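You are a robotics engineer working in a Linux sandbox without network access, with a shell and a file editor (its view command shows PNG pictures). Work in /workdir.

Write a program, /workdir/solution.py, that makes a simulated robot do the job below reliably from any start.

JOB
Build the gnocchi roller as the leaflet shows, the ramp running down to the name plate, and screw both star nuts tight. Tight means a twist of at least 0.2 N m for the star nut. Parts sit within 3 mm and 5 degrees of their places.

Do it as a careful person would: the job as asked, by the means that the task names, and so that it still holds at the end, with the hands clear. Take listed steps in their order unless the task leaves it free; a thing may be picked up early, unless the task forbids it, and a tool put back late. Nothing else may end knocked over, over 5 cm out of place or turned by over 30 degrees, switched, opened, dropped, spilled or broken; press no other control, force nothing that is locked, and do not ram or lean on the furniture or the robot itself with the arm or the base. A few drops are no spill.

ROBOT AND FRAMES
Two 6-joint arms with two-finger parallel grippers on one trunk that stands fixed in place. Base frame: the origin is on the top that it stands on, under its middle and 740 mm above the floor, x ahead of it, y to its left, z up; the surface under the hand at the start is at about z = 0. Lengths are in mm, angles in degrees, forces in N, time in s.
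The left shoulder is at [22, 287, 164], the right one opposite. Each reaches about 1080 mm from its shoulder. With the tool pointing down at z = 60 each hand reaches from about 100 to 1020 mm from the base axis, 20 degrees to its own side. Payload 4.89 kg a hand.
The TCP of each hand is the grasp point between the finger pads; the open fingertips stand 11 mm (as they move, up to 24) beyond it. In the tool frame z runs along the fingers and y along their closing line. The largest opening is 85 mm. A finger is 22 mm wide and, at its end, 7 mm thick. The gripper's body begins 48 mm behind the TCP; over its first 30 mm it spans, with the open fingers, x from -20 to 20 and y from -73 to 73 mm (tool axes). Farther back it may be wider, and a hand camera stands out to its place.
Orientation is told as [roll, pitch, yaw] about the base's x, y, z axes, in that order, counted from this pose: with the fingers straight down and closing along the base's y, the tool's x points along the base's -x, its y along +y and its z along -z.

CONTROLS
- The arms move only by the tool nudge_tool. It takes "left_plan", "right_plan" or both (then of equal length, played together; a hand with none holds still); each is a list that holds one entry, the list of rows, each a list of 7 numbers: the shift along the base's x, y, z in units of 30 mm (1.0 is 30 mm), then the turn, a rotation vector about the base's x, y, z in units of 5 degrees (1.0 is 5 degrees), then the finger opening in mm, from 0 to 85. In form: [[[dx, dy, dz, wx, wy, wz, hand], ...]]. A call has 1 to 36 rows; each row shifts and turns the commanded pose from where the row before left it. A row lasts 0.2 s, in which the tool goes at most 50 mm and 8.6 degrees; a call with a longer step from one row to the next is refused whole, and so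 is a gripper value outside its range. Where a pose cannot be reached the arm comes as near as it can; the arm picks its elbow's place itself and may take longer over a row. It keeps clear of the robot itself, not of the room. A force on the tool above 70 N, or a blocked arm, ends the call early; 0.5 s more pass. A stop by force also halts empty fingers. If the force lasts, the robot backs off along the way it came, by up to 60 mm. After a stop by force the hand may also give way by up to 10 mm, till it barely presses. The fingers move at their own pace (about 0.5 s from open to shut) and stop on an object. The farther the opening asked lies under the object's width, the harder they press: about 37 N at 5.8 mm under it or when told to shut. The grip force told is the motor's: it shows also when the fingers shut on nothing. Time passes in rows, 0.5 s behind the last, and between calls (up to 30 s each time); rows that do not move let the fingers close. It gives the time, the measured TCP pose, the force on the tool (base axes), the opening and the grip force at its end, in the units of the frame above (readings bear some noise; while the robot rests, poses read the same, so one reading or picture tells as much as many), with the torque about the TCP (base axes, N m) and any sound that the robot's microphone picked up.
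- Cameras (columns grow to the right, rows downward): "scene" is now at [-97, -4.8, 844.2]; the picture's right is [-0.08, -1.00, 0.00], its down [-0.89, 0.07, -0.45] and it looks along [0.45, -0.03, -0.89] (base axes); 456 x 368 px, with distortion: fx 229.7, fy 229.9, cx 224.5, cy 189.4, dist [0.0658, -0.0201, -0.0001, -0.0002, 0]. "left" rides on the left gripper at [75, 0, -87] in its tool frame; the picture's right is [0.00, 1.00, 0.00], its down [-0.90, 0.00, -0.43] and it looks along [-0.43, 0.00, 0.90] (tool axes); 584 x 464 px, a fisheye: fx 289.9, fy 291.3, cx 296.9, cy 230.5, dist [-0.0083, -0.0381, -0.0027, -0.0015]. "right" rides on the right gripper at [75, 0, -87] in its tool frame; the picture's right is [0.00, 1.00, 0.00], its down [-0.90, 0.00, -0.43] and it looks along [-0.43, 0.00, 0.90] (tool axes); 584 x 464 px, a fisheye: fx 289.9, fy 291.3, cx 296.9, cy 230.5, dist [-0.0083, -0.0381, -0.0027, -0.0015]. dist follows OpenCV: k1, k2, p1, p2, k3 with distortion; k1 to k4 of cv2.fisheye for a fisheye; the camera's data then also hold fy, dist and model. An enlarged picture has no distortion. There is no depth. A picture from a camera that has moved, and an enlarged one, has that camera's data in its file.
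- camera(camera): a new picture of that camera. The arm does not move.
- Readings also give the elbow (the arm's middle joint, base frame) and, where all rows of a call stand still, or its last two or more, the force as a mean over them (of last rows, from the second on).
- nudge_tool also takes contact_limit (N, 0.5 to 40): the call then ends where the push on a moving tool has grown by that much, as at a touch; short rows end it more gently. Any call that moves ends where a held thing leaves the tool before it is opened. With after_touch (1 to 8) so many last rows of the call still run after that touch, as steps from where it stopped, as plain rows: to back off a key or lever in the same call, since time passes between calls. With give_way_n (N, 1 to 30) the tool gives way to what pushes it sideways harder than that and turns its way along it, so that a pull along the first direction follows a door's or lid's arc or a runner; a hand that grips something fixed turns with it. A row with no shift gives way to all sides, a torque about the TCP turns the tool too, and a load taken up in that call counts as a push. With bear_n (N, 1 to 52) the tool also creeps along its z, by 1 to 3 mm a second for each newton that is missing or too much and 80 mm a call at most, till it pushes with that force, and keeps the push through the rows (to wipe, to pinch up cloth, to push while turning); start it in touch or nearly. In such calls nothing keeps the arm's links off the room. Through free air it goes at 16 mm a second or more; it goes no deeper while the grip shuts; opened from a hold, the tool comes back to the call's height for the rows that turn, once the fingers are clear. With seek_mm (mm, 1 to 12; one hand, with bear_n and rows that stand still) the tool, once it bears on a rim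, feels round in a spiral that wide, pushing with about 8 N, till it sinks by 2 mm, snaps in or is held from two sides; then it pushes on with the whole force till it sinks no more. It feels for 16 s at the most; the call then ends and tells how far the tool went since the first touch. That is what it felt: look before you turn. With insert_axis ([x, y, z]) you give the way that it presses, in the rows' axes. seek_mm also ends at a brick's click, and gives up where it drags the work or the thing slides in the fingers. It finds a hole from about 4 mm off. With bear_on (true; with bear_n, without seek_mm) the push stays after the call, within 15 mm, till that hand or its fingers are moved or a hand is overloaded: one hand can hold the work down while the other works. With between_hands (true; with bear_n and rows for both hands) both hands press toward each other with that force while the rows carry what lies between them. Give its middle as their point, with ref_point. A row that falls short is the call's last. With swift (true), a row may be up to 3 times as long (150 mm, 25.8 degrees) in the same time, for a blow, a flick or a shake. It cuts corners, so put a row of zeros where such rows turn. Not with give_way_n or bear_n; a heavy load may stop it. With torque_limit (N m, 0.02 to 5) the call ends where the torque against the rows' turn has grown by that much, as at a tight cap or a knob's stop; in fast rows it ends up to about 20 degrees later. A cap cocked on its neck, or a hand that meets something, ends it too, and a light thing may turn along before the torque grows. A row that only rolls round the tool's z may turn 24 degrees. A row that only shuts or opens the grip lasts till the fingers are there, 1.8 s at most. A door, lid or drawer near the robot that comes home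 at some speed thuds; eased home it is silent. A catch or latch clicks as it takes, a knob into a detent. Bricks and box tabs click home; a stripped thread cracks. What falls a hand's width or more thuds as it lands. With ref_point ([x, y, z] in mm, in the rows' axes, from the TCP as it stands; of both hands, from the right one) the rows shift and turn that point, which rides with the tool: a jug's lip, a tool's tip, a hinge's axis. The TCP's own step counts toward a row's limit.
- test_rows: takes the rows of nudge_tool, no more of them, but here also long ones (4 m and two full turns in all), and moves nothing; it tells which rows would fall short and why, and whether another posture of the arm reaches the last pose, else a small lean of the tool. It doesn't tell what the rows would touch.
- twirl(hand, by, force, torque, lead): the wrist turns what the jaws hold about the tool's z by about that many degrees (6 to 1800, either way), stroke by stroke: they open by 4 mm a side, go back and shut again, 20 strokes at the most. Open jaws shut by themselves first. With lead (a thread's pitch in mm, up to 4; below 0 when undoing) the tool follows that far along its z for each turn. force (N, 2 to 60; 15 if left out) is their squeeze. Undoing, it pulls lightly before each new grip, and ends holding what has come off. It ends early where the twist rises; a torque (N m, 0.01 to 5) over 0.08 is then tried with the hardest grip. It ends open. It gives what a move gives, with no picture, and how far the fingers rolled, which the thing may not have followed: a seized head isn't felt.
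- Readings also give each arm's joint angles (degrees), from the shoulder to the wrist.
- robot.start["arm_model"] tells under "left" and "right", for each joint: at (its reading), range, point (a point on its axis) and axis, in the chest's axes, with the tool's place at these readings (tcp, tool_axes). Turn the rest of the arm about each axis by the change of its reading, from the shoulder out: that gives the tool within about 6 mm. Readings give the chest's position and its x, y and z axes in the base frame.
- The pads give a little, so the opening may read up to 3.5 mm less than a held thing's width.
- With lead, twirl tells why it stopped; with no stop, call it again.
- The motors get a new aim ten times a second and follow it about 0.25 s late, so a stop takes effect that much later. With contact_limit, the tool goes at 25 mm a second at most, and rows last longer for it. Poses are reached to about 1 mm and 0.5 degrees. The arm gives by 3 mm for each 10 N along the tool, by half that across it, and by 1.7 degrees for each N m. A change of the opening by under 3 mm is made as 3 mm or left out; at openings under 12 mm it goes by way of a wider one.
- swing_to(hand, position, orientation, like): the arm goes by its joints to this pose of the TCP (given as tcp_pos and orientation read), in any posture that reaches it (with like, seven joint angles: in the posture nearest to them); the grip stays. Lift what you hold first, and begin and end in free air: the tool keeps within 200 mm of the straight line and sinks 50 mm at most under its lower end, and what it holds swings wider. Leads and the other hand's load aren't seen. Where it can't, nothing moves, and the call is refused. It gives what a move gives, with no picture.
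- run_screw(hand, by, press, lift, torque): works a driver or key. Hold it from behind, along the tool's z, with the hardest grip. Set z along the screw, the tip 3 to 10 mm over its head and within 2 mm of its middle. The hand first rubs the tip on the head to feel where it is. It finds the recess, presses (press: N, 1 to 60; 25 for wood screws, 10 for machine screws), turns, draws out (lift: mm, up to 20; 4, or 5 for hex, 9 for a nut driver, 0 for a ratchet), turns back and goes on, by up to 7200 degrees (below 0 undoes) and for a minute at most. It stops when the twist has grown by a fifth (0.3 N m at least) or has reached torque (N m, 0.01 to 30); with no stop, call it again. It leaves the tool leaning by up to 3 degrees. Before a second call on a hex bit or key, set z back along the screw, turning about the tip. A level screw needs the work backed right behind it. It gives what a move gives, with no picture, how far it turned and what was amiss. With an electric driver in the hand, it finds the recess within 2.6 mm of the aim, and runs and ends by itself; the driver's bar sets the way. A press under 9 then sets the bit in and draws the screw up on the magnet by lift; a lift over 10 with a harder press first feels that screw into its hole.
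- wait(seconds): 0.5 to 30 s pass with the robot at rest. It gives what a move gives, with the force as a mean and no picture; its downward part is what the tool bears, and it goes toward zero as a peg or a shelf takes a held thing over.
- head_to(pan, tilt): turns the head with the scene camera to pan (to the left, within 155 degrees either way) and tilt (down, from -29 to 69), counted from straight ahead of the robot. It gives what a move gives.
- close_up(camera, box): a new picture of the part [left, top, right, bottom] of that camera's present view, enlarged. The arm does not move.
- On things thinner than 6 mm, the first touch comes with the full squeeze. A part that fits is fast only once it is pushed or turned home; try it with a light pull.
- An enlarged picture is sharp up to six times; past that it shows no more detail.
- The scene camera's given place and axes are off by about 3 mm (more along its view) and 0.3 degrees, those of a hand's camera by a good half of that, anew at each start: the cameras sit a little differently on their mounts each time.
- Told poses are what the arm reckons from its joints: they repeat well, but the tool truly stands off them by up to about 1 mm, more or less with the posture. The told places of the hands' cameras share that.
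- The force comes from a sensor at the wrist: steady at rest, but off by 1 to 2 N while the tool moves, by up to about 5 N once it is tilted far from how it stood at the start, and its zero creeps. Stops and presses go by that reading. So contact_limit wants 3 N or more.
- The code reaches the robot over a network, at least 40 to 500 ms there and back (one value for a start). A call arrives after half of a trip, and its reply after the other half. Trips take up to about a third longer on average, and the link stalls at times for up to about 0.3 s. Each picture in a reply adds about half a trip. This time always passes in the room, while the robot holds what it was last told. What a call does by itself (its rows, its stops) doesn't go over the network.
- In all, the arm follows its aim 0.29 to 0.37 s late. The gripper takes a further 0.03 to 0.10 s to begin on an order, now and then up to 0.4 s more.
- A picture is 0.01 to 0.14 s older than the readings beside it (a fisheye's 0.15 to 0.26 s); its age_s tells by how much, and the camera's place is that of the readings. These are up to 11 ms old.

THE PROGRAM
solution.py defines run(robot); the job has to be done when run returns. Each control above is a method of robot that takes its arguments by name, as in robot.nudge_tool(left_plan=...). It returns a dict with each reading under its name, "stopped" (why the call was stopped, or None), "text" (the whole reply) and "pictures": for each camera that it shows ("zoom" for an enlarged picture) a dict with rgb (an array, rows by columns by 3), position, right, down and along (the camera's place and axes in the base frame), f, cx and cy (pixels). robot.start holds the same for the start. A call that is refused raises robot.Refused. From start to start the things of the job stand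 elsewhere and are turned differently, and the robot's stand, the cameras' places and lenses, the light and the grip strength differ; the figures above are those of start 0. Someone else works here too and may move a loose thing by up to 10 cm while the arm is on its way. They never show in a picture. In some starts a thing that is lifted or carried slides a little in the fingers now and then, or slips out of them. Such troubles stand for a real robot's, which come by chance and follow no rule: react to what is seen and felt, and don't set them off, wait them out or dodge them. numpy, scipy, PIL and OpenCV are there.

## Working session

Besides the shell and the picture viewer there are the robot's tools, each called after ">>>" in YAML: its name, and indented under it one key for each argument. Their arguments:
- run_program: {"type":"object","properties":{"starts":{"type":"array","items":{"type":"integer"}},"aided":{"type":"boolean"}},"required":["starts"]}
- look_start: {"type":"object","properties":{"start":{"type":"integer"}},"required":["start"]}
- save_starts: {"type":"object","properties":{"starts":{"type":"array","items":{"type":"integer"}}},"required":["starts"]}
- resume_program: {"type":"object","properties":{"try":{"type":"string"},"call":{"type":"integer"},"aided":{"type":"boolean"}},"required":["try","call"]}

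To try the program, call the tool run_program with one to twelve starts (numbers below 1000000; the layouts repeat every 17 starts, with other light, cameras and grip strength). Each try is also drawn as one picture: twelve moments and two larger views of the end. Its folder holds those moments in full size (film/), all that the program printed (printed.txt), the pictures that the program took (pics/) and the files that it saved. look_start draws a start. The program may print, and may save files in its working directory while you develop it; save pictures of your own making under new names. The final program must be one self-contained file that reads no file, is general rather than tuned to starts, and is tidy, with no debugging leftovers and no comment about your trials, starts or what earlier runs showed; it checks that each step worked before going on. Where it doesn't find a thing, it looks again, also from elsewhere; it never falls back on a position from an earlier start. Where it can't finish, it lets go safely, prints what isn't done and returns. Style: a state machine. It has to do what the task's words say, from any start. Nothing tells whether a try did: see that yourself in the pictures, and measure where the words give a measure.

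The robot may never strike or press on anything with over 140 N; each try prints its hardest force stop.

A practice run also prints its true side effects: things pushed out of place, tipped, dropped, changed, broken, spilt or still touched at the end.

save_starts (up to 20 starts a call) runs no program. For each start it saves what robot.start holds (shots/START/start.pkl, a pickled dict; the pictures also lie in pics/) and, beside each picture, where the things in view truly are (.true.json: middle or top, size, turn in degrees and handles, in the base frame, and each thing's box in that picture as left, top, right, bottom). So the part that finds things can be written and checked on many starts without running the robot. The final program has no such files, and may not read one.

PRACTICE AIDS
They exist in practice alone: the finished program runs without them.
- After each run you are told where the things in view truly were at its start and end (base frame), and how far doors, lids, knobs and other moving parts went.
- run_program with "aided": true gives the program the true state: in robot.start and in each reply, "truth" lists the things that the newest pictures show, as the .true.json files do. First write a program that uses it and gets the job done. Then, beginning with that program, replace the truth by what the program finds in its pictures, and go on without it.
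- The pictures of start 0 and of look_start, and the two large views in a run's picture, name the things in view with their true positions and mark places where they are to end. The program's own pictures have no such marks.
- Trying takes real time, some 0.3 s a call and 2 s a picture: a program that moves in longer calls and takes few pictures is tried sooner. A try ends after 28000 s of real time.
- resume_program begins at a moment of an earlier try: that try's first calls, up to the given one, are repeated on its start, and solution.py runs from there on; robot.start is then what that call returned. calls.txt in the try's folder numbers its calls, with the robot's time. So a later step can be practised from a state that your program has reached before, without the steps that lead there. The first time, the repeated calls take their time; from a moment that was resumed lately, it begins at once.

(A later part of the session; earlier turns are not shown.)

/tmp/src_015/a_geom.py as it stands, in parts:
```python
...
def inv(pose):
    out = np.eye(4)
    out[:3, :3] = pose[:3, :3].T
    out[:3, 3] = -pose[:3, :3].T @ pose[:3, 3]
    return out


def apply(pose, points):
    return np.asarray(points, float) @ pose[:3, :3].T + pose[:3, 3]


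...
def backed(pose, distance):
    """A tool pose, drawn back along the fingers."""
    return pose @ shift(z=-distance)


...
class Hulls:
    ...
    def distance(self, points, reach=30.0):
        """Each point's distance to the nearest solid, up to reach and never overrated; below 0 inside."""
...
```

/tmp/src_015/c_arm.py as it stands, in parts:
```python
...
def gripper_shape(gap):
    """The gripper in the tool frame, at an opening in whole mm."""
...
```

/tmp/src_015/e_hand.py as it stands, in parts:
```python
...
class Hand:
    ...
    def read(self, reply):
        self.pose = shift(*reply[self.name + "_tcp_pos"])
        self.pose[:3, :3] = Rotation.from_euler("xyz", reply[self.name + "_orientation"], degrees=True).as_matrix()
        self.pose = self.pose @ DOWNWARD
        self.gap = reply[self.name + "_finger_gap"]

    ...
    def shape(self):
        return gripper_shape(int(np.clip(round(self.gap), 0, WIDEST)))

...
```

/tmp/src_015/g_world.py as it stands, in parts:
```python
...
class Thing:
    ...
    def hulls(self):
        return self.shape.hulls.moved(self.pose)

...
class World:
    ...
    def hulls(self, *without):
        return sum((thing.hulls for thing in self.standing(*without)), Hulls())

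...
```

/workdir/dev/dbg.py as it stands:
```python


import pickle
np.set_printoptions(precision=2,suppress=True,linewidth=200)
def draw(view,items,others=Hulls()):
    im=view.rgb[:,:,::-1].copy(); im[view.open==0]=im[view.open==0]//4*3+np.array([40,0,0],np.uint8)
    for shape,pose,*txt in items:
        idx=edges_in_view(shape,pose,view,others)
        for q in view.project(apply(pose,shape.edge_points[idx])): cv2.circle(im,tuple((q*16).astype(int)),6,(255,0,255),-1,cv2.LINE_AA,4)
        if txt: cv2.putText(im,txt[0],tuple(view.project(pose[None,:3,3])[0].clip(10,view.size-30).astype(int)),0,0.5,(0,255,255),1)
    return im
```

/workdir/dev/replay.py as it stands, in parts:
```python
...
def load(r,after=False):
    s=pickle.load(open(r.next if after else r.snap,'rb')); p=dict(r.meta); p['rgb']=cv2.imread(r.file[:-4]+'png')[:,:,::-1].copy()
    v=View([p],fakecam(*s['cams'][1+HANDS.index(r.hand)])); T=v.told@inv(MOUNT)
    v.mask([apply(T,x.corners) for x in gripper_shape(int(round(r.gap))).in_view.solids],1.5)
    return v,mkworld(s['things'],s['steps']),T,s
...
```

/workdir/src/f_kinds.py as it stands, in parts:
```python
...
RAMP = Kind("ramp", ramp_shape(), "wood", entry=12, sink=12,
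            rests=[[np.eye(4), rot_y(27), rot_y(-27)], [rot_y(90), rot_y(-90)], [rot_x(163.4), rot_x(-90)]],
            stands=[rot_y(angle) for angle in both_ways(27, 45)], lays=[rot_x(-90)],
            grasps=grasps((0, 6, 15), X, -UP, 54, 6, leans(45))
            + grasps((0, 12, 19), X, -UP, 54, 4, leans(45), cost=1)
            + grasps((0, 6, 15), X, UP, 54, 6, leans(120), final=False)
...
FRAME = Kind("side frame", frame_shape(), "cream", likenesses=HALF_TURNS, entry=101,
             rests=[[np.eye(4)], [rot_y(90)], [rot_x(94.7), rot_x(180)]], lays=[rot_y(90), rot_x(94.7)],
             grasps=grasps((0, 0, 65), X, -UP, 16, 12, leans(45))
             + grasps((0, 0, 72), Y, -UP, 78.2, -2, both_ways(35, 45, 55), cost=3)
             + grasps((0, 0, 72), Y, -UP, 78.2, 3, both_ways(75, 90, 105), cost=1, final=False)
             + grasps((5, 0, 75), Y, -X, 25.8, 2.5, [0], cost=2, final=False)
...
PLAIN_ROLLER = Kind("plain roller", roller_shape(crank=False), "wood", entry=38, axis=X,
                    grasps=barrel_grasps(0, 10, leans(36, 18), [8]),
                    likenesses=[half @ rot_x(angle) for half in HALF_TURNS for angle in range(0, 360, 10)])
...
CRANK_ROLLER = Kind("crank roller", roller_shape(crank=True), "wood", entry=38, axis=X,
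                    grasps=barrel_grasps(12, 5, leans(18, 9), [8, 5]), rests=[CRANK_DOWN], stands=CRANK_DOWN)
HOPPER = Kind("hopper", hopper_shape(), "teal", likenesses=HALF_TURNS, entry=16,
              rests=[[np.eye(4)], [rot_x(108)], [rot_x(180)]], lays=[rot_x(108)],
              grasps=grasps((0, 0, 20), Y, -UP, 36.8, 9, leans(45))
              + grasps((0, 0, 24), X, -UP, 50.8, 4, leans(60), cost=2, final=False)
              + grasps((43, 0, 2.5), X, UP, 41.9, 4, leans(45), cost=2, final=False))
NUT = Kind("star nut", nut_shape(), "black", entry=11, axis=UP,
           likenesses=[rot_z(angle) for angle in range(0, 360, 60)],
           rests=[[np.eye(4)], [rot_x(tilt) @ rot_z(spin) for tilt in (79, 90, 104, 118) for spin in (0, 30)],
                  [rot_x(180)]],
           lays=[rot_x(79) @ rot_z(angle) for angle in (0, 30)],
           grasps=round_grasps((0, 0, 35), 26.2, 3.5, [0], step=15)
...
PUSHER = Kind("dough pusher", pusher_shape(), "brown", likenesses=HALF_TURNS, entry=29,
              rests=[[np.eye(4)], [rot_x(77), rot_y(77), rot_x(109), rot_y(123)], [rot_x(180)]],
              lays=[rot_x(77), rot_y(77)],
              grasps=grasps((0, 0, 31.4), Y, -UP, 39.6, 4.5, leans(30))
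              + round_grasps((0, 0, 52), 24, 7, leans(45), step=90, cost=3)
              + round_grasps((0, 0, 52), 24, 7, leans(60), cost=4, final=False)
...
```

```bash
cd /workdir && cat src/b_shapes.py; cat dev/snap.py; ls runs/019_start40 | head -200 | tr '\n' ' '
```

```text
# ---------------------------------------------------------------- the things of the job

ALONG_X = rot_y(90)
SIDEWAYS = np.array([[0, 0, 1, 0], [1, 0, 0, 0], [0, 1, 0, 0], [0, 0, 0, 1.0]])
BOARD_TOP, BASE_TOP, ROD_TOP = 16.0, 20.0, 121.0
ROD_X, ROD_Y, SLOT_Y = 49.0, 15.0, 18.5


def base_shape():
    """The name plate is on the side toward -y."""
    shape = Shape()
    shape.prism(rectangle(80, 75), 0, BASE_TOP, "teal")
    for y in (5, -45):
        shape.bore(4.75, 0, y, BASE_TOP)
    rods = [shift(side * ROD_X, ROD_Y) for side in (-1, 1)]
    for place in rods:
        shape.cone(3, 3, BASE_TOP, 106, "steel", place, rims=(False, True))
        shape.cone(3, 3, 106, ROD_TOP - 1, "steel", place, rims=(False, False))
        shape.cone(3, 2, ROD_TOP - 1, ROD_TOP, "steel", place, rims=(False, True))
    shape.emphasis = 0.2
    for place, x in itertools.product(rods, (-11, 11)):
        shape.prism(rectangle(2, 34) + [x, 0], BASE_TOP, BASE_TOP + 3, "teal", place, rims=(False, True))
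    return shape.finish()


def ramp_shape():
    """The low end is toward -y; the pegs hang under z = 0."""
    shape = Shape()
    shape.prism(np.array([(-55, 0), (55, 0), (55, 36), (39, 36), (-55, 8.0)]), -27, 27, "wood", SIDEWAYS)
    for y in (-25, 25):
        shape.cone(4, 4, -12, 0, "steel", shift(y=y), rims=(True, False))
    return shape.finish()


def frame_shape():
    shape = Shape()
    near, far = SLOT_Y - 5.6, SLOT_Y + 5.6
    half = [(45, 0), (38, 85), (far + 2.3, 85), (far, 81), (far, 60), (near, 60), (near, 81), (near - 2.3, 85)]
    outline = np.array(half + [(-y, z) for y, z in half[::-1]], float)
    shape.prism(outline, -8, 8, "cream", SIDEWAYS, solid=False)
    shape.core(np.array([(-45, 0), (45, 0), (40, 60), (-40, 60.0)]), -8, 8, "cream", SIDEWAYS)
    shape.core(np.r_[[(-near, 59), (near, 59)], outline[6:10]], -8, 8, "cream", SIDEWAYS)
    for place in (SIDEWAYS, rot_z(180) @ SIDEWAYS):
        shape.core(np.r_[[(far, 59), (40, 59)], outline[1:4]], -8, 8, "cream", place)
    shape.bore(3.75, 0, 0, 85)
    return shape.finish()


def roller_shape(crank):
    """The axle runs along x; a crank sits at its +x end and hangs toward -z."""
    shape = Shape()
    shape.cone(17.8, 17.8, -39, 39, "wood", ALONG_X)
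    for place, end in ((ALONG_X, 88 if crank else 81), (rot_z(180) @ ALONG_X, 81)):
        shape.cone(5, 5, 39, 60.6, "steel", place, rims=(False, False))
        shape.cone(8.9, 8.9, 60.6, end, "steel", place)
    if crank:
        shape.prism(rectangle(6, 29) + [0, -22.6], 88, 93, "steel", SIDEWAYS)
        place = shift(z=-45.2) @ ALONG_X
        shape.cone(6, 8, 94, 99, "red", place, rims=(False, False))
        shape.cone(8, 8, 99, 128, "red", place, rims=(False, False))
        shape.cone(8, 5.5, 128, 132, "red", place, rims=(False, True))
    return shape.finish()


def hopper_shape():
    shape = Shape()
    for low, high, outer in ((0, 5, rectangle(63.9, 27.9)), (5, 34, rectangle(25.4, 18.4))):
        inner = rectangle(22, 15)
        shape.prism(outer, low, high, "teal", solid=False)
        for i in range(4):
            shape.core(np.array([outer[i - 1], outer[i], inner[i], inner[i - 1]]), low, high, "teal")
    for z in (0, 34):
        shape.loop(level(rectangle(22, 15), z))
    for x, z in itertools.product((-ROD_X, ROD_X), (0, 5)):
        shape.bore(4.5, x, 0, z)
    return shape.finish()


def nut_shape():
    shape = Shape()
    shape.cone(7.5, 7.5, 0, 28, "steel", rims=(True, False))
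    ring = circle(1, 36)
    star = ring * (12.48 + 0.98 * np.cos(6 * np.arctan2(ring[:, 1], ring[:, 0])))[:, None]
    shape.prism(star, 28, 42, "black", smooth=True, solid=False)
    shape.core(circle(11.6), 28, 42, "black")
    return shape.finish(spacing=1.0, skin_spacing=2.5)


def pusher_shape():
    shape = Shape()
    shape.loft(level(rectangle(19.5, 12), 0), level(rectangle(21, 14), 3.2), "brown")
    shape.prism(rectangle(21, 14), 3.2, 29, "brown", rims=(False, False))
    shape.prism(rectangle(27, 19.8), 29, 33.8, "brown")
    shape.cone(7.6, 7.6, 33.8, 40.6, "brown", rims=(True, False))
    shape.lathe([(7.6, 40.6), (12.2, 47), (11.7, 57.1), (9.2, 60.5)], "brown")
    return shape.finish(skin_spacing=3.0)


def board_shape(pegs=()):
    shape = Shape()
    shape.prism(rectangle(110, 135), 0, BOARD_TOP, "board")
    for x, y in pegs:
        shape.core(circle(3, 8) + [x, y], BOARD_TOP, 38, "board")
    return shape.finish(spacing=4.0, skin_spacing=10.0)


def leaflet_shape():
    """A card that leans toward +y on a foot with two struts."""
    shape = Shape()
    shape.prism(np.array([(-97, 3), (-93, 1), (59, 262), (55, 265.0)]), -210, 210, "paper", SIDEWAYS)
    shape.prism(rectangle(210, 95) + [0, 3], 0, 4, "paper", rims=(False, True))
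    for x in (-126, 126):
        shape.core(np.array([(-88, 4), (88, 4), (20, 190.0)]), x - 2, x + 2, "paper", SIDEWAYS)
    return shape.finish(spacing=6.0, skin_spacing=12.0)


def mast_shape():
    shape = Shape()
    shape.cone(52, 52, 0, 20, "black")
    shape.prism(rectangle(45, 26) + [22, 0], 20, 200, "black")
    shape.loft(level(circle(24, 12), 150), level(circle(24, 12) - [140, 0], 760), "black", smooth=True)
    return shape.finish(spacing=15.0, skin_spacing=15.0)
exec(open('/workdir/dev/common.py').read())
_src=open('/workdir/dev/log.py').read()
exec(_src[_src.index('_C=[0]'):_src.index('def run(robot)')])
def f1(v): return '['+' '.join('%.1f'%x for x in np.ravel(v))+']'
def ps(p): return 'None' if p is None else '%s tilt%.0f yaw%.0f'%(f1(p[:3,3]),angle_between(p[:3,2],UP),heading(p[:2,0]))
class Stub:
    class Refused(Exception): pass
    def test_rows(s,**k): return {'text':'ok'}
def job(run,call):
    s=pickle.load(open('/workdir/runs/%s/snap%04d.pkl'%(run,call),'rb')); _M.clear(); return restore(Stub(),s),s
def calls(run): return sorted(int(f[-8:-4]) for f in glob.glob('/workdir/runs/%s/snap*.pkl'%run))
def link_gaps(j,hand,pose):
    out=[]
    for k,(a,b,r) in enumerate(hand.arm.posture(pose[None])[2]):
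        c=a[0]+np.linspace(0,1,40)[:,None]*(b-a)[0]
        for t in j.world.standing():
            P=apply(t.pose,t.shape.points); d=cKDTree(P).query(c); i=d[0].argmin(); out.append((round(d[0][i]-r,1),k,t.kind.name,'%.2f'%(i/39),f1(P[d[1][i]])))
    return sorted(out)
def zooms(run):
    d='/workdir/runs/'+run; cs=[int(l.split()[0]) for l in open(d+'/calls.txt') if 'close_up' in l]
    fs=sorted(glob.glob(d+'/pics/*zoom.json'),key=lambda f:int(os.path.basename(f).split('_')[0])); assert len(cs)==len(fs),(len(cs),len(fs))
    return dict(zip(cs,fs))
def pic(f):
    p=json.load(open(f)); p['rgb']=cv2.imread(f[:-4]+'png')[:,:,::-1].copy(); return p
def hand_view(j,files,hand=None):
    h=hand or j.hand; v=View([pic(f) for f in files],h.camera); h.pose=v.told@inv(h.mount)
    v.mask([apply(h.pose,x.corners) for x in h.shape.in_view.solids],1.5); return v
def holds(run,kinds=None):
    """(job, view, call) for each picture taken of a held part"""
    Z=zooms(run); C=calls(run)
    for a,b in zip(C,C[1:]):
        s=pickle.load(open('/workdir/runs/%s/snap%04d.pkl'%(run,a),'rb'))
        if s['state'] in('INSERT','SET_DOWN'):
            j,s=job(run,a)
            if kinds and j.part.kind not in kinds: continue
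            for c in Z:
                if a<c<=b and not(c-1 in Z): yield j,hand_view(j,[Z[c]]),c
def show(ims,cols=3,name='a',size=500):
    ims=[cv2.resize(i,(size,size)) for i in ims]; ims+=[ims[0]*0]*(-len(ims)%cols)
    cv2.imwrite('/workdir/view/%s.png'%name,np.vstack([np.hstack(ims[i:i+cols]) for i in range(0,len(ims),cols)]))
calls.txt d001_seebase.jpg d002_seebase.jpg d003_seebase.jpg d004_seebase.jpg d005_stock.jpg d006_seeramp.jpg d007_seeramp.jpg d008_stock.jpg d009_seeramp.jpg d010_seeramp.jpg d011_hold.jpg d012_base.jpg d013_hold.jpg d014_base.jpg d015_seated.jpg d016_stock.jpg d017_seeside.jpg d018_seeside.jpg d019_hold.jpg d020_base.jpg d021_hold.jpg d022_base.jpg d023_seated.jpg d024_stock.jpg d025_seeside.jpg d026_seeside.jpg d027_stock.jpg d028_seeside.jpg d029_seeside.jpg d030_stock.jpg d031_seeside.jpg d032_seeside.jpg d033_stock.jpg d034_seeside.jpg d035_seeside.jpg d036_seeside.jpg d037_seeside.jpg d038_stock.jpg d039_seeside.jpg d040_seeside.jpg d041_stock.jpg d042_seeside.jpg d043_seeside.jpg d044_stock.jpg d045_seeside.jpg d046_seeside.jpg d047_seeside.jpg d048_seeside.jpg d049_stock.jpg d050_seeside.jpg d051_seeside.jpg d052_seeside.jpg d053_seeside.jpg d054_stock.jpg d055_seeside.jpg d056_seeside.jpg d057_seeside.jpg d058_seeside.jpg d059_stock.jpg d060_seeside.jpg d061_seeside.jpg d062_stock.jpg d063_seeside.jpg d064_seeside.jpg film film.png log.txt pics printed.txt snap0000.pkl snap0015.pkl snap0038.pkl snap0042.pkl snap0047.pkl snap0052.pkl snap0054.pkl snap0056.pkl snap0066.pkl snap0070.pkl snap0075.pkl snap0080.pkl snap0083.pkl snap0092.pkl snap0094.pkl snap0095.pkl snap0105.pkl snap0113.pkl snap0118.pkl snap0124.pkl snap0126.pkl snap0136.pkl snap0138.pkl snap0139.pkl snap0149.pkl snap0153.pkl snap0158.pkl snap0164.pkl snap0166.pkl snap0168.pkl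 snap0178.pkl snap0182.pkl snap0187.pkl snap0194.pkl snap0196.pkl snap0198.pkl snap0208.pkl snap0212.pkl snap0217.pkl snap0224.pkl snap0226.pkl snap0236.pkl snap0240.pkl snap0244.pkl snap0246.pkl snap0251.pkl snap0254.pkl snap0256.pkl snap0266.pkl snap0270.pkl snap0275.pkl snap0279.pkl snap0281.pkl snap0291.pkl snap0295.pkl snap0300.pkl snap0304.pkl snap0306.pkl snap0316.pkl snap0320.pkl snap0324.pkl snap0327.pkl snap0331.pkl snap0336.pkl snap0339.pkl snap0341.pkl snap0351.pkl snap0355.pkl snap0359.pkl snap0362.pkl snap0366.pkl snap0371.pkl snap0377.pkl snap0379.pkl snap0389.pkl snap0393.pkl snap0397.pkl snap0400.pkl snap0404.pkl snap0409.pkl snap0413.pkl snap0415.pkl snap0425.pkl snap0429.pkl snap0434.pkl snap0440.pkl snap0442.pkl snap0452.pkl snap0456.pkl snap0460.pkl solution.py 
```

```bash
cd /workdir && rm -f view/a.png; ls runs/019_start40/film; python3 dev/mont.py view/a.png 3 0.9 runs/019_start40/d030_stock.jpg runs/019_start40/d031_seeside.jpg runs/019_start40/d032_seeside.jpg runs/019_start40/d034_seeside.jpg runs/019_start40/d037_seeside.jpg runs/019_start40/d043_seeside.jpg; cat dev/mont.py
```

```text
00_0s.png
01_26s.png
02_48s.png
03_114s.png
04_145s.png
05_192s.png
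06_244s.png
07_308s.png
08_387s.png
09_550s.png
10_682s.png
11_831s.png
import sys,cv2,numpy as np
# mont.py out cols scale [flip] files...
out,cols,sc=sys.argv[1],int(sys.argv[2]),float(sys.argv[3]); fs=sys.argv[4:]
flip=fs[0]=='flip'
if flip: fs=fs[1:]
ims=[]
for f in fs:
    a=cv2.imread(f)
    if flip: a=a[::-1,::-1]
    a=cv2.resize(a,None,fx=sc,fy=sc,interpolation=cv2.INTER_CUBIC if sc>1 else cv2.INTER_AREA)
    cv2.putText(a,f.split('/')[-1][:-4],(3,14),0,0.5,(0,255,255),1); ims.append(a)
H=max(a.shape[0] for a in ims);W=max(a.shape[1] for a in ims)
ims=[np.pad(a,((0,H-a.shape[0]),(0,W-a.shape[1]),(0,0))) for a in ims]
while len(ims)%cols: ims.append(ims[0]*0)
cv2.imwrite(out,np.vstack([np.hstack(ims[i:i+cols]) for i in range(0,len(ims),cols)]))
```

View /workdir/runs/019_start40/film.png

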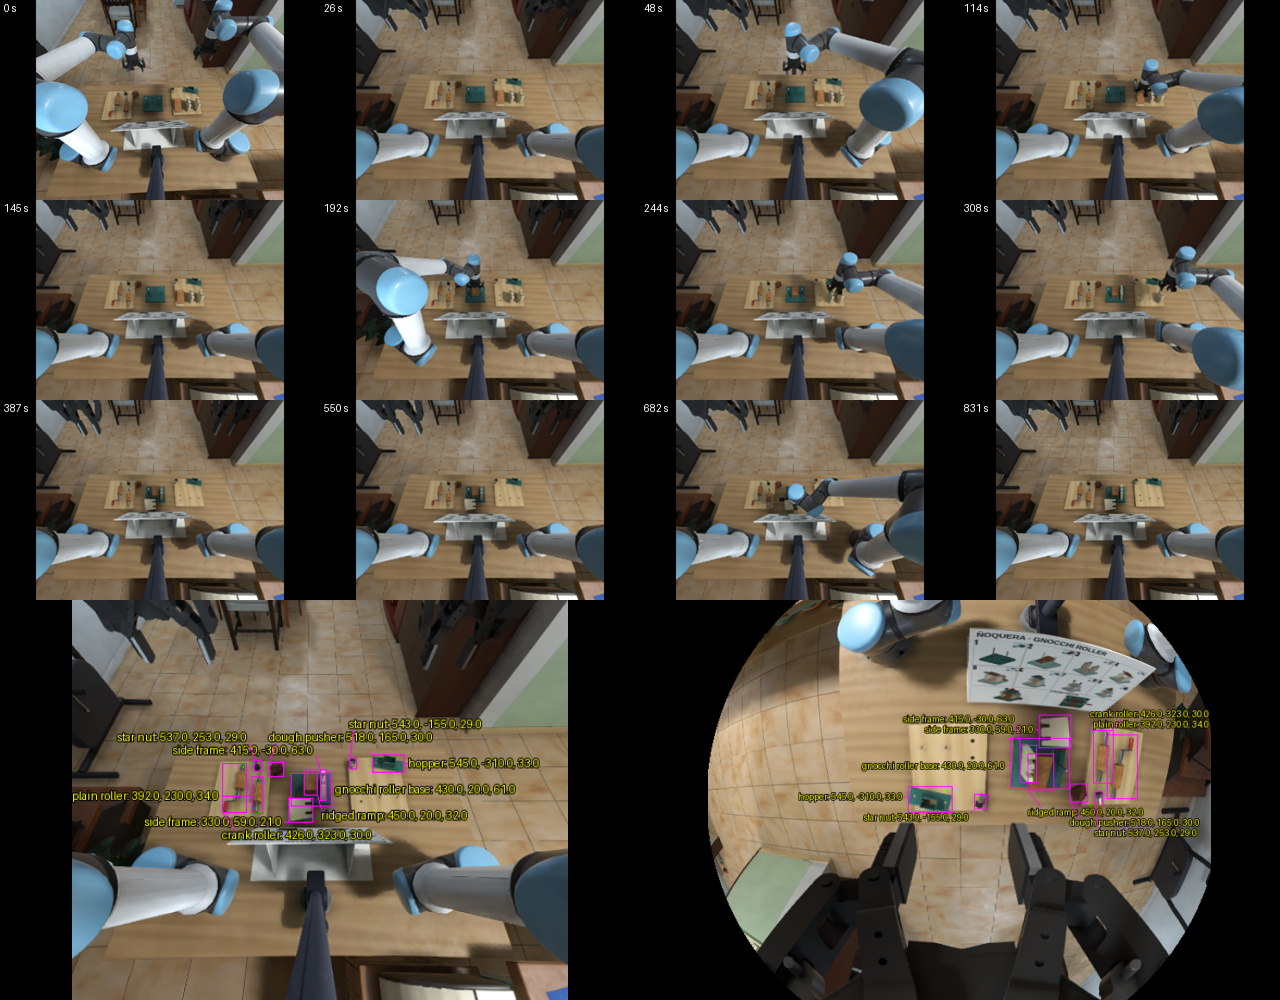

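View /workdir/view/a.png

```text
read_image /workdir/view/a.png failed: ret.returncode=1, ret.stderr=b'convert: the picture is 4836x2012 pixels; each side may be at most 4096\n'
```

```bash
cd /workdir && rm -f view/a.png; python3 dev/mont.py view/a.png 3 0.9 runs/019_start40/d031_seeside.jpg runs/019_start40/d032_seeside.jpg runs/019_start40/d034_seeside.jpg runs/019_start40/d036_seeside.jpg runs/019_start40/d037_seeside.jpg runs/019_start40/d043_seeside.jpg; python3 -c "
import cv2; print(cv2.imread('view/a.png').shape)"
```

```text
(1052, 1578, 3)
```

View /workdir/view/a.png

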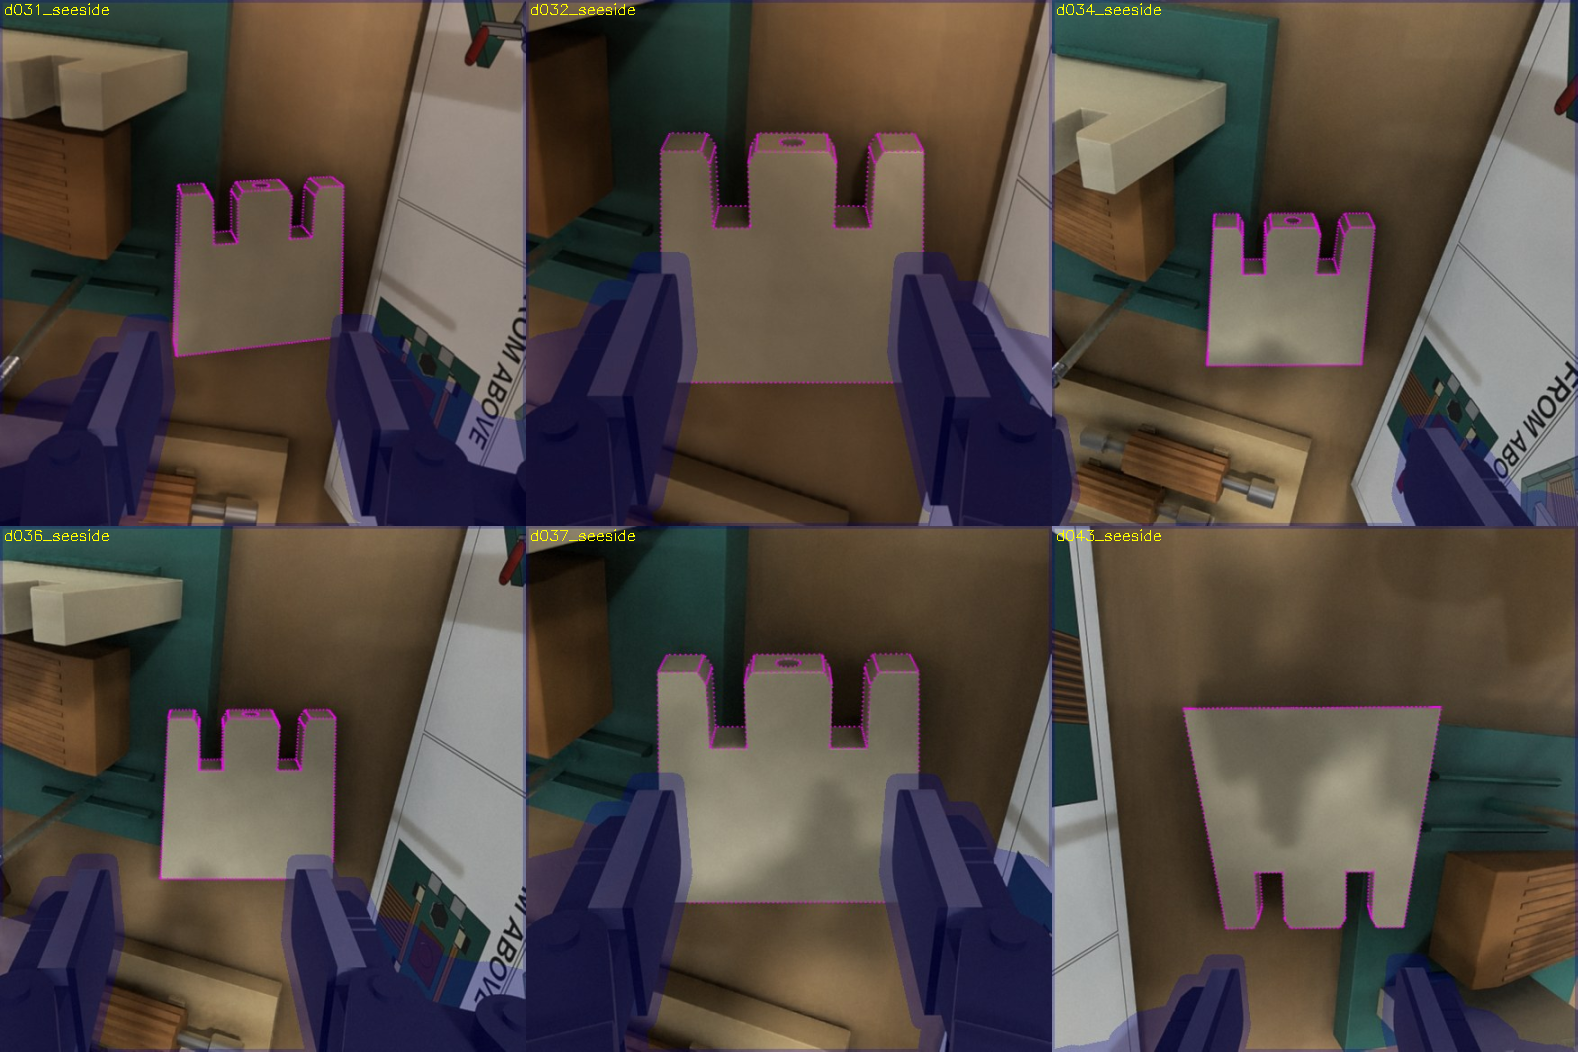

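```bash
cd /workdir && cat dev/common.py && cat > /tmp/own.py <<'E'
exec(open('/workdir/dev/common.py').read())
import collections
for kind in (RAMP,FRAME,PLAIN_ROLLER,CRANK_ROLLER,HOPPER,NUT,PUSHER):
    res=collections.defaultdict(list)
    for g in kind.grasps:
        row=[]
        for spare in (0,2.5,4,6,9):
            w=min(round(g.width+2*spare),85); sh=gripper_shape(w)
            backs=(0,12,35,70) if spare else (0,)
            d=min(min(kind.shape.hulls.distance(apply(backed(g.pose,b),sh.points),10.0).min(), sh.hulls.distance(apply(inv(backed(g.pose,b)),kind.shape.points),10.0).min()) for b in backs)
            row.append(d)
        res[(g.width,tuple(np.round(g.point) if g.width not in(78,) else (0,)),g.final,g.cost if kind.axis is None else 0)].append(row)
    for k,v in res.items():
        v=np.array(v); print(kind.name,k[0],np.array(k[1]),k[2],len(v),'min',v.min(0).round(1),'med',np.median(v,0).round(1),'bad',(v[:,1:]<0.5).sum(0))
E
export OMP_NUM_THREADS=1 OPENBLAS_NUM_THREADS=1; python3 /tmp/own.py
```

```text
import pickle,time,glob,sys,os,json
for f in sorted(glob.glob('/workdir/src/*.py'))+['/workdir/dev/dbg.py']: exec(compile(open(f).read(),f,'exec'))
KIND={'gnocchi roller base':BASE,'ridged ramp':RAMP,'side frame':FRAME,'plain roller':PLAIN_ROLLER,'crank roller':CRANK_ROLLER,'hopper':HOPPER,'dough pusher':PUSHER,'star nut':NUT,'gnocchi roller leaflet':LEAFLET,'side frame board':FRAME_BOARD,'roller board':ROLLER_BOARD}
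MOUNT=shift(*CAMERA_PLACE)@rot_y(-CAMERA_TILT)@rot_z(90)
def mkview(pics,arms,hand=None):
    cam=Camera.__new__(Camera); cam.correction=np.eye(4); cam.table_tint=np.array([0.18,0.33]); v=View(pics,cam)
    for h in (HANDS if hand is None else (hand,)):
        T=shift(330,260 if h=='left' else -260,580)@DOWNWARD if hand is None else v.told@inv(MOUNT)
        v.mask([apply(T,s.corners) for s in gripper_shape(85).in_view.solids],1.5 if hand else 8)
        if not hand:
            ball=unit(np.array(list(itertools.product((-1,0,1),repeat=3))))
            v.mask([np.r_[a[0]+ball*rr,b[0]+ball*rr] for a,b,rr in arms[h].posture(T[None])[2]],10)
    if not hand: v.mask([s.corners for s in MAST.shape.hulls.solids],8)
    cam.balance(v)
    return v
def loadviews(d):
    out,am,chest=pickle.load(open(d+'/survey.pkl','rb')); arms={h:Arm(am[h],np.array(chest)) for h in HANDS}
    views=[('scene',mkview([p for tag,p,r in out if tag=='tile'],arms))]
    for i,(tag,p,r) in enumerate(out):
        if tag in('wide','near'):
            h='right' if i<11 else 'left'; views.append((h,mkview([p],arms,h)))
    return views
ramp 54 [ 0.  6. 15.] True 14 min [-2.5 -1.1 -0.3  1.2  2.9] med [-0.   2.5  4.   6.   9. ] bad [2 2 0 0]
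ramp 54 [ 0. 12. 19.] True 14 min [-0.2  1.8  2.6  4.3  5.7] med [-0.   2.5  4.   6.   9. ] bad [0 0 0 0]
ramp 54 [ 0.  6. 15.] False 34 min [-6.1 -6.2 -6.3 -5.4 -3.6] med [-2.8 -1.6 -0.4  1.   3.5] bad [18 18 14  6]
ramp 36 [17. 47. 18.] False 10 min [-0.   2.5  4.   6.   9. ] med [-0.   2.5  4.   6.   9. ] bad [0 0 0 0]
ramp 36 [-17.  47.  18.] False 10 min [-0.   2.5  4.   6.   9. ] med [-0.   2.5  4.   6.   9. ] bad [0 0 0 0]
side frame 16 [ 0.  0. 65.] True 14 min [-0.   2.3  3.5  5.1  6.7] med [-0.   2.5  4.   5.4  8. ] bad [0 0 0 0]
side frame 78.2 [ 0.  0. 72.] True 12 min [-0.6  1.8  2.8  2.8  2.8] med [-0.4  2.   3.   3.   3. ] bad [0 0 0 0]
side frame 78.2 [ 0.  0. 72.] False 12 min [-1.   1.3  2.2  2.2  2.2] med [-0.8  1.5  2.4  2.4  2.4] bad [0 0 0 0]
side frame 25.8 [ 5.  0. 75.] False 2 min [ 0.1  1.3  0.1 -1.9 -3.5] med [ 0.1  1.3  0.1 -1.9 -3.5] bad [0 2 2 2]
side frame 25.8 [-5.  0. 75.] False 2 min [ 0.1  1.3  0.1 -1.9 -3.5] med [ 0.1  1.3  0.1 -1.9 -3.5] bad [0 2 2 2]
side frame 16 [ 0.  0. 40.] False 38 min [-0.5  1.   1.9  2.6  3.1] med [-0.2  1.4  2.4  3.4  4.9] bad [0 0 0 0]
plain roller 35.4 [0. 0. 0.] True 360 min [-0.3  2.2  3.7  5.7  8.6] med [-0.2  2.3  3.8  5.7  8.7] bad [0 0 0 0]
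plain roller 78 [0] False 72 min [-0.   2.5  3.5  3.5  3.5] med [-0.   2.5  3.5  3.5  3.5] bad [0 0 0 0]
crank roller 35.4 [12.  0.  0.] True 1440 min [-0.3  2.2  3.7  5.7  8.6] med [-0.2  2.3  3.8  5.7  8.7] bad [0 0 0 0]
crank roller 78 [0] False 72 min [-0.   2.5  3.5  3.5  3.5] med [-0.   2.5  3.5  3.5  3.5] bad [0 0 0 0]
hopper 36.8 [ 0.  0. 20.] True 14 min [0.1 1.  1.3 1.7 2.4] med [0.1 1.9 2.3 2.7 3.3] bad [0 0 0 0]
hopper 50.8 [ 0.  0. 24.] False 18 min [0.1 1.1 1.8 2.6 3.9] med [0.1 1.7 2.5 3.6 5.1] bad [0 0 0 0]
hopper 41.9 [43.  0.  2.] False 14 min [-2.2 -2.2 -2.2 -2.2 -2.2] med [-0.   0.7  0.7  0.6  0.7] bad [4 4 4 4]
star nut 26.2 [ 0.  0. 35.] True 24 min [-0.3  2.2  3.7  5.7  8.7] med [0.  2.5 4.  6.  9. ] bad [0 0 0 0]
star nut 26.2 [ 0.  0. 35.] False 600 min [-0.3  2.2  3.7  5.7  8.7] med [0.  2.5 4.  6.  9. ] bad [0 0 0 0]
star nut 15 [ 0.  0. 13.] False 540 min [0.  2.5 3.1 3.2 3.3] med [0.  2.5 4.  4.  4. ] bad [0 0 0 0]
star nut 42 [ 0.  0. 21.] False 48 min [-0.   2.5  4.   6.   9. ] med [-0.   2.5  4.   6.   9. ] bad [0 0 0 0]
dough pusher 39.6 [ 0.  0. 31.] True 10 min [0.2 2.7 4.2 6.2 9.2] med [0.2 2.7 4.2 6.2 9.2] bad [0 0 0 0]
dough pusher 24 [ 0.  0. 52.] True 28 min [-0.1  1.4  2.2  3.3  4.8] med [-0.1  1.8  2.7  3.4  5. ] bad [0 0 0 0]
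dough pusher 24 [ 0.  0. 52.] False 540 min [-0.2  1.3  2.1  3.3  4.4] med [-0.1  1.8  2.7  3.6  5. ] bad [0 0 0 0]
dough pusher 60.5 [ 0.  0. 30.] False 48 min [-0.5  2.5  3.5  5.5  8.5] med [-0.5  2.5  3.5  5.5  8.5] bad [0 0 0 0]
dough pusher 42 [ 0.  0. 14.] False 26 min [-0.   1.6  2.6  3.5  3.9] med [-0.   1.7  2.7  4.   5.4] bad [0 0 0 0]
dough pusher 28 [ 0.  0. 14.] False 26 min [-0.   1.4  2.2  3.2  3.7] med [-0.   1.5  2.4  3.4  4.7] bad [0 0 0 0]
```

```bash
cd /workdir && for f in runs/01[0-9]_*/log.txt; do awk -v f=$f '/^[A-Z_]+ t=/{st=$1; part=$6" "$7" "$8} st=="GRASP" && /feel short/{print f, part, $0}' $f; done
```

```text
runs/019_start40/log.txt second side frame     feel short by [-1.0 0.1 2.8]
runs/019_start40/log.txt second side frame     feel short by [-1.1 -0.2 3.8]
runs/019_start40/log.txt second side frame     feel short by [-1.1 -0.9 3.0]
runs/019_start40/log.txt second side frame     feel short by [-0.7 -0.5 3.4]
runs/019_start40/log.txt second side frame     feel short by [-0.1 -0.3 3.1]
runs/019_start40/log.txt second side frame     feel short by [-0.9 -0.4 2.9]
runs/019_start40/log.txt second side frame     feel short by [-0.4 -0.2 4.0]
runs/019_start40/log.txt second side frame     feel short by [-1.6 -0.2 3.5]
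```

```bash
cd /workdir && head -30 runs/019_start50/log.txt | cut -c1-260; head -12 runs/019_start50/calls.txt | cut -c1-300; cat runs/019_start50/printed.txt; python3 - <<'E'
import pickle,numpy as np
np.set_printoptions(precision=1,suppress=True,linewidth=200)
import glob
for f in sorted(glob.glob('/workdir/runs/01[3-9]*/snap0000.pkl')):
    s=pickle.load(open(f,'rb'))['start']
    print(f.split('/')[-2],*[np.array(s[h+k]) for h in('left','right') for k in('_tcp_pos','_orientation')], np.array(s['left_joint angles']))
E
```

```text
START t=0 cpu=1 wall=12:06:57 call~0 ramp
    ! nudge_tool row 9 (left hand): the arm was blocked {'the left upper arm leant on something, up to 23 N': '', 'stops so far': 1}
  SETBACK stopped in row 9 (left hand): the arm was blocked; the commanded pose is now the measured one
RECOVER t=2 cpu=1 wall=12:07:01 call~1 ramp
START t=2 cpu=1 wall=12:07:01 call~1 ramp
    ! nudge_tool  {'stops so far': 1}
    ! nudge_tool  {'stops so far': 1}
    ! nudge_tool  {'stops so far': 1}
    ! nudge_tool  {'stops so far': 1}
    ! head_to  {'stops so far': 1}
   note leaflet [187.1 24.2 -0.2] tilt0 yaw91 m0.70 
   note base [450.2 46.8 -1.6] tilt0 yaw94 m0.82 
CALIBRATE t=14 cpu=8 wall=12:07:41 call~16 ramp
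    ! nudge_tool  {'stops so far': 1} [474.1 47.7 232.2] F [0.0 -0.2 0.4] T [0.03, 0.01, 0.01] gap 85.2
   see d001 base d [-4.4 3.0 -0.0 0.0 0.1 0.2] m0.92 e0.88 c0.99 s1.00
    ! nudge_tool  {'stops so far': 1} [434.0 29.4 232.2] F [1.0 0.1 0.5] T [0.0, 0.14, 0.0] gap 85.2
   see d002 base d [1.0 -3.3 -0.1 0.3 0.1 -0.1] m0.90 e0.86 c0.99 s1.00
    ! nudge_tool  {'stops so far': 1} [290.4 209.7 618.9] F [0.7 0.0 -0.1] T [0.0, 0.09, 0.0] gap 85.2
    ! nudge_tool  {'stops so far': 1} [468.3 48.0 233.9] F [0.0 -0.4 0.3] T [0.04, -0.01, 0.0] gap 85.2
   see d003 base d [0.1 2.3 0.6 0.0 -0.1 -0.0] m0.92 e0.88 c0.99 s1.00
    ! nudge_tool  {'stops so far': 1} [434.4 69.3 234.1] F [0.5 -0.3 -0.1] T [0.05, 0.08, -0.01] gap 85.2
   see d004 base d [-2.2 -3.0 0.0 0.0 0.0 0.0] m0.91 e0.88 c0.99 s1.00
    ! nudge_tool  {'stops so far': 1} [289.8 -210.1 619.0] F [0.2 0.8 -0.2] T [-0.11, 0.03, -0.02] gap 85.2
   note leaflet [183.1 25.2 0.4] tilt0 yaw91 m0.70 
   note crank roller [-48.2 186.9 34.1] tilt79 yaw73 m0.34 
   note plain roller [-7.7 -118.9 33.8] tilt0 yaw114 m0.40 
   note hopper [495.6 -324.4 14.7] tilt0 yaw108 m0.75 
   note ramp [-0.7 -98.0 28.3] tilt25 yaw175 m0.41 
   note side frame [731.8 48.9 16.0] tilt1 yaw90 m0.58 
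   note side frame [633.4 151.7 23.8] tilt90 yaw90 m0.48 
1 2.4 s nudge_tool
2 3.8 s nudge_tool
3 7.3 s nudge_tool
4 9.7 s nudge_tool
5 12.3 s nudge_tool
6 13.6 s head_to
7 13.8 s camera
8 14.1 s close_up
9 14.3 s close_up
10 14.6 s close_up
11 14.9 s close_up
12 15.2 s close_up
Setback in START: stopped in row 9 (left hand): the arm was blocked; the commanded pose is now the measured one
The ramp is in place.
The first side frame is in place.
Setback in INSPECT: there is no way to handle the side frame
The second side frame is in place.
The plain roller is in place.
The crank roller is in place.
The hopper is in place.
The first star nut is in place.
The second star nut is in place.
The dough pusher is in place.
The gnocchi roller is built.
013_start22 [467.5  83.8 342. ] [0. 0. 0.] [ 500.2 -254.   337.9] [0.1 0.  0. ] [24.8  2.6  0.  88.1 90.6 90.  24.9]
013_start23 [571.7 183.2 243.4] [0.  0.1 0. ] [ 491.4 -389.3  338.1] [-0.1  0.   0. ] [ 11.1   9.2   0.   95.3 104.4  90.   11.1]
013_start27 [600.  198.8 261.9] [0.  0.1 0.1] [ 304.9 -240.6  319.6] [0.1 0.  0. ] [  9.   11.4   0.   89.9 101.2  90.    9.1]
013_start28 [640.1 100.5 293. ] [0. 0. 0.] [ 471.4 -305.   332.6] [ 0.1 -0.2  0. ] [17.2 21.7  0.  71.8 93.5 90.  17.2]
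014_start20 [550.6 107.7 301.9] [0. 0. 0.] [ 466.  -311.8  326.3] [0.1 0.  0. ] [19.1 10.3  0.  85.4 95.7 90.  19.1]
014_start21 [552.4 101.1 290. ] [-0.1  0.   0.1] [ 502.5 -248.6  327.6] [ 0.1 -0.1  0.1] [19.7 11.1  0.  86.1 97.2 89.9 19.8]
014_start24 [555.8  77.2 302.9] [-0.1  0.1  0. ] [ 448.2 -337.8  302.7] [0. 0. 0.] [21.8 13.2  0.  81.6 94.7 89.9 21.8]
014_start25 [548.8 116.5 335.6] [0.  0.1 0.1] [ 395.1 -263.2  288.5] [0. 0. 0.] [18.4  9.2  0.  81.6 90.8 90.  18.5]
014_start26 [550.  111.6 309.8] [ 0.  -0.1  0. ] [ 400.6 -254.5  336.4] [0.1 0.  0. ] [18.8  9.8  0.  84.8 94.7 90.  18.8]
014_start29 [555.9  75.8 292.3] [-0.1 -0.1 -0.1] [ 488.6 -275.2  256.4] [0. 0. 0.] [21.9 13.4  0.  83.  96.5 90.  21.9]
014_start30 [548.1 121.5 305.4] [0.  0.  0.1] [ 303.2 -243.2  262.4] [0. 0. 0.] [17.9  9.   0.  86.4 95.3 90.  18. ]
014_start31 [615.7 126.5 251.1] [0.1 0.  0. ] [ 541.5 -402.   334.7] [-0.1  0.1  0. ] [ 15.5  17.7   0.   83.4 101.1  90.1  15.6]
014_start32 [544.8 132.5 276.5] [0. 0. 0.] [ 374.9 -291.4  254.6] [0. 0. 0.] [16.9  8.2  0.  91.4 99.7 90.  16.9]
014_start34 [549.6 113.2 301.4] [ 0.  -0.1  0. ] [ 308.4 -236.3  223. ] [0.  0.  0.1] [18.7  9.7  0.  86.1 95.8 90.  18.7]
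014_start35 [605.8 152.4 279.9] [0. 0. 0.] [ 543.3 -446.6  345.9] [0. 0. 0.] [13.4 14.3  0.  83.6 97.9 90.  13.4]
014_start44 [598.2 105.8 287.5] [0. 0. 0.] [ 317.1 -224.5  330.8] [0.  0.1 0. ] [17.9 16.3  0.  80.  96.2 90.  17.9]
015_start37 [541.5 147.3 312.4] [0. 0. 0.] [ 556.9 -278.2  345. ] [-0.1  0.   0. ] [15.5  6.2  0.  88.5 94.7 90.  15.5]
015_start41 [545.8 129.8 316.5] [0. 0. 0.] [ 492.  -269.2  347.6] [0.  0.1 0. ] [17.2  8.   0.  85.9 93.8 90.  17.2]
015_start42 [597.2 138.4 309.7] [0. 0. 0.] [ 387.4 -275.3  252.4] [0.  0.1 0. ] [14.9 13.7  0.  80.  93.6 90.  14.9]
015_start46 [530.6 182.1 351.1] [-0.1 -0.2  0. ] [ 467.7 -309.3  283.6] [0. 0. 0.] [12.1  2.3  0.  87.1 89.6 89.9 12.1]
015_start47 [557.   66.1 331.6] [-0.1  0.   0. ] [ 401.  -254.3  297.3] [0.1 0.  0. ] [22.8 14.1  0.  76.3 90.4 89.9 22.7]
015_start48 [628.5 176.  267.4] [0. 0. 0.] [ 645.5 -424.5  270.2] [ 0.  -0.1  0.1] [10.7 16.   0.  83.3 99.3 90.  10.7]
015_start51 [542.9 142.2 307.9] [0. 0. 0.] [ 325.9 -209.9  257. ] [0.1 0.  0.1] [16.   6.8  0.  88.5 95.3 90.  16. ]
015_start61 [548.8 116.6 264.8] [0.  0.  0.1] [ 416.8 -225.9  260.4] [0.1 0.  0.2] [ 18.4  10.2   0.   90.9 101.1  90.   18.4]
019_start36 [526.2 194.4 243.7] [-0.1  0.   0.1] [ 620.8 -411.6  259.2] [0. 0. 0.] [ 10.8   3.    0.  102.2 105.1  89.9  10.9]
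019_start39 [539.3 153.4 292.8] [ 0.   0.  -0.1] [ 462.  -317.2  311.5] [0.  0.1 0.1] [14.9  5.8  0.  91.8 97.7 90.  14.9]
019_start40 [546.3 130.3 262.5] [-0.1 -0.1  0.1] [ 578.9 -333.2  318.6] [-0.1  0.   0. ] [ 17.1   8.9   0.   92.8 101.8  90.   17.1]
019_start45 [583.  142.2 325.3] [-0.1 -0.1 -0.2] [ 445.5 -340.3  259.6] [0.1 0.  0. ] [14.9 11.5  0.  80.5 92.  90.  14.7]
019_start49 [550.6 108.5 302.6] [0. 0. 0.] [ 389.6 -272.3  267.8] [-0.1  0.  -0.1] [19.1 10.2  0.  85.4 95.6 90.  19.1]
019_start50 [656.9 186.8 265.6] [ 0.  -0.1  0. ] [ 489.4 -274.   334.2] [ 0.1 -0.1  0. ] [ 9.2 19.   0.  79.5 98.6 90.   9.2]
019_start68 [598.8 142.2 313. ] [ 0.  -0.2  0. ] [ 317.5 -223.5  261.1] [0.1 0.  0.1] [14.5 13.5  0.  79.7 93.4 90.  14.5]
019_start78 [537.5 159.8 285.1] [0.  0.1 0. ] [ 327.3 -209.3  273.6] [0.  0.  0.1] [14.3  5.4  0.  93.4 98.7 89.9 14.3]
```

```bash
cd /workdir && for s in 36 45; do grep -n -B14 -A12 "shut to 16" runs/019_start$s/log.txt | grep -v "missing \[\]" | cut -c1-200; echo; done
```

```text
140-   base d051 [0.2 -0.1 -0.0 0.0 0.0 -0.1] m0.77 s0.57 to go [0.2 0.0 -26.3 -0.1 -0.1 -0.1]
141-    ! nudge_tool row 10 (left hand): touch  [355.5 57.9 139.3] F [-0.1 0.7 -0.2] T [-0.05, 0.08, 0.05] gap 36.7
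142-    feel short by [0.0 0.1 3.5]
143-RELEASE t=461 cpu=100 wall=12:28:11 call~270 hopper
144-VERIFY t=466 cpu=100 wall=12:28:24 call~272 hopper
145-   seated d052 True off [0.7 0.4 0.2] m0.90 s0.99 base [-0.3 0.4 0.1 0.1 -0.2 -0.0]
146-SURVEY t=466 cpu=100 wall=12:28:26 call~273 first star nut
148-CHOOSE t=472 cpu=103 wall=12:28:50 call~283 first star nut
149-  plan MOUNT right c0.2 w 26.2 open 44 44 lean 0>0 from [615.5 258.6 13.5] tilt0 yaw44 to [320.0 17.4 109.9] tilt0 yaw49
150-APPROACH t=472 cpu=104 wall=12:28:59 call~289 first star nut
151-   see d054 star nut d [-0.7 -0.2 -0.3 -0.1 0.4 0.3] m0.89 e0.91 c0.84 s0.89
152-   see d055 star nut d [-0.2 0.0 1.1 0.2 0.2 0.1] m0.82 e0.87 c0.70 s0.87
153-GRASP t=486 cpu=105 wall=12:29:20 call~294 first star nut
154:  SETBACK the fingers shut to 16 mm instead of 26
155-  gap 16.5
156-RECOVER t=497 cpu=105 wall=12:29:38 call~299 first star nut
157-SURVEY t=502 cpu=105 wall=12:29:49 call~301 first star nut
158-   note star nut [524.6 290.9 22.4] tilt76 yaw68 m0.78 moved 101
160-CHOOSE t=508 cpu=113 wall=12:30:18 call~311 first star nut
161-  plan MOUNT right c0.2 w 26.2 open 44 44 lean 0>0 from [256.7 -146.8 16.4] tilt0 yaw46 to [320.0 17.4 109.9] tilt0 yaw49
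162-APPROACH t=508 cpu=114 wall=12:30:36 call~315 first star nut
163-   see d057 star nut d [-0.3 1.2 -1.8 0.3 0.2 -0.8] m0.87 e0.89 c0.83 s0.89
164-   see d058 star nut d [0.4 0.1 0.3 0.3 -0.4 -0.1] m0.80 e0.84 c0.70 s1.00
165-GRASP t=526 cpu=115 wall=12:30:54 call~320 first star nut
166-  gap 26.5

168-   base d065 [0.1 -0.0 0.2 -0.1 0.0 -0.1] m0.90 s0.44 to go [-0.0 -0.0 -25.5 0.3 -0.0 0.0]
169-    ! nudge_tool row 11 (left hand): touch  [453.7 39.2 139.7] F [0.3 0.7 1.1] T [-0.06, 0.02, 0.0] gap 36.9
170-    feel short by [1.1 0.1 3.5]
171-RELEASE t=616 cpu=98 wall=12:33:20 call~312 hopper
172-VERIFY t=621 cpu=99 wall=12:33:36 call~314 hopper
173-   seated d066 True off [0.9 0.5 0.5] m0.91 s0.99 base [0.6 -0.0 -0.0 0.2 -0.1 -0.3]
174-SURVEY t=621 cpu=99 wall=12:33:38 call~315 first star nut
176-CHOOSE t=627 cpu=102 wall=12:34:06 call~325 first star nut
177-  plan MOUNT left c0.6 w 26.2 open 44 44 lean 0>0 from [541.8 360.3 15.9] tilt0 yaw30 to [444.6 -9.0 110.5] tilt0 yaw-40
178-APPROACH t=627 cpu=102 wall=12:34:14 call~327 first star nut
179-   see d068 star nut d [3.1 -2.1 -0.0 -0.2 -0.3 -2.0] m0.82 e0.87 c0.72 s1.00
180-   see d069 star nut d [-0.1 0.2 0.6 -0.0 -0.0 -0.1] m0.81 e0.86 c0.68 s1.00
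181-GRASP t=644 cpu=103 wall=12:34:34 call~332 first star nut
182:  SETBACK the fingers shut to 16 mm instead of 26
183-  gap 16.5
184-RECOVER t=659 cpu=103 wall=12:34:58 call~339 first star nut
185-SURVEY t=664 cpu=103 wall=12:35:07 call~341 first star nut
186-   note star nut [429.9 343.1 23.3] tilt79 yaw127 m0.71 moved 120
188-CHOOSE t=669 cpu=111 wall=12:35:37 call~351 first star nut
189-  plan STAND left c17.6 w 26.2 open 44 44 lean 34>45 from [429.9 343.1 23.3] tilt79 yaw-32 to [535.7 263.5 16.0] tilt0 yaw0
190-APPROACH t=669 cpu=114 wall=12:36:01 call~357 first star nut
191-   see d071 star nut d [5.4 -2.6 -1.9 6.6 5.1 6.0] m0.71 e0.87 c0.34 s1.00
192-   see d072 star nut d [0.0 0.0 -0.1 1.8 1.3 0.7] m0.73 e0.91 c0.31 s1.00
193-CHOOSE t=698 cpu=121 wall=12:36:30 call~361 first star nut
194-  plan STAND left c17.8 w 26.2 open 44 44 lean 25>53 from [435.3 340.5 21.3] tilt78 yaw-14 to [532.9 264.2 16.0] tilt0 yaw0
```

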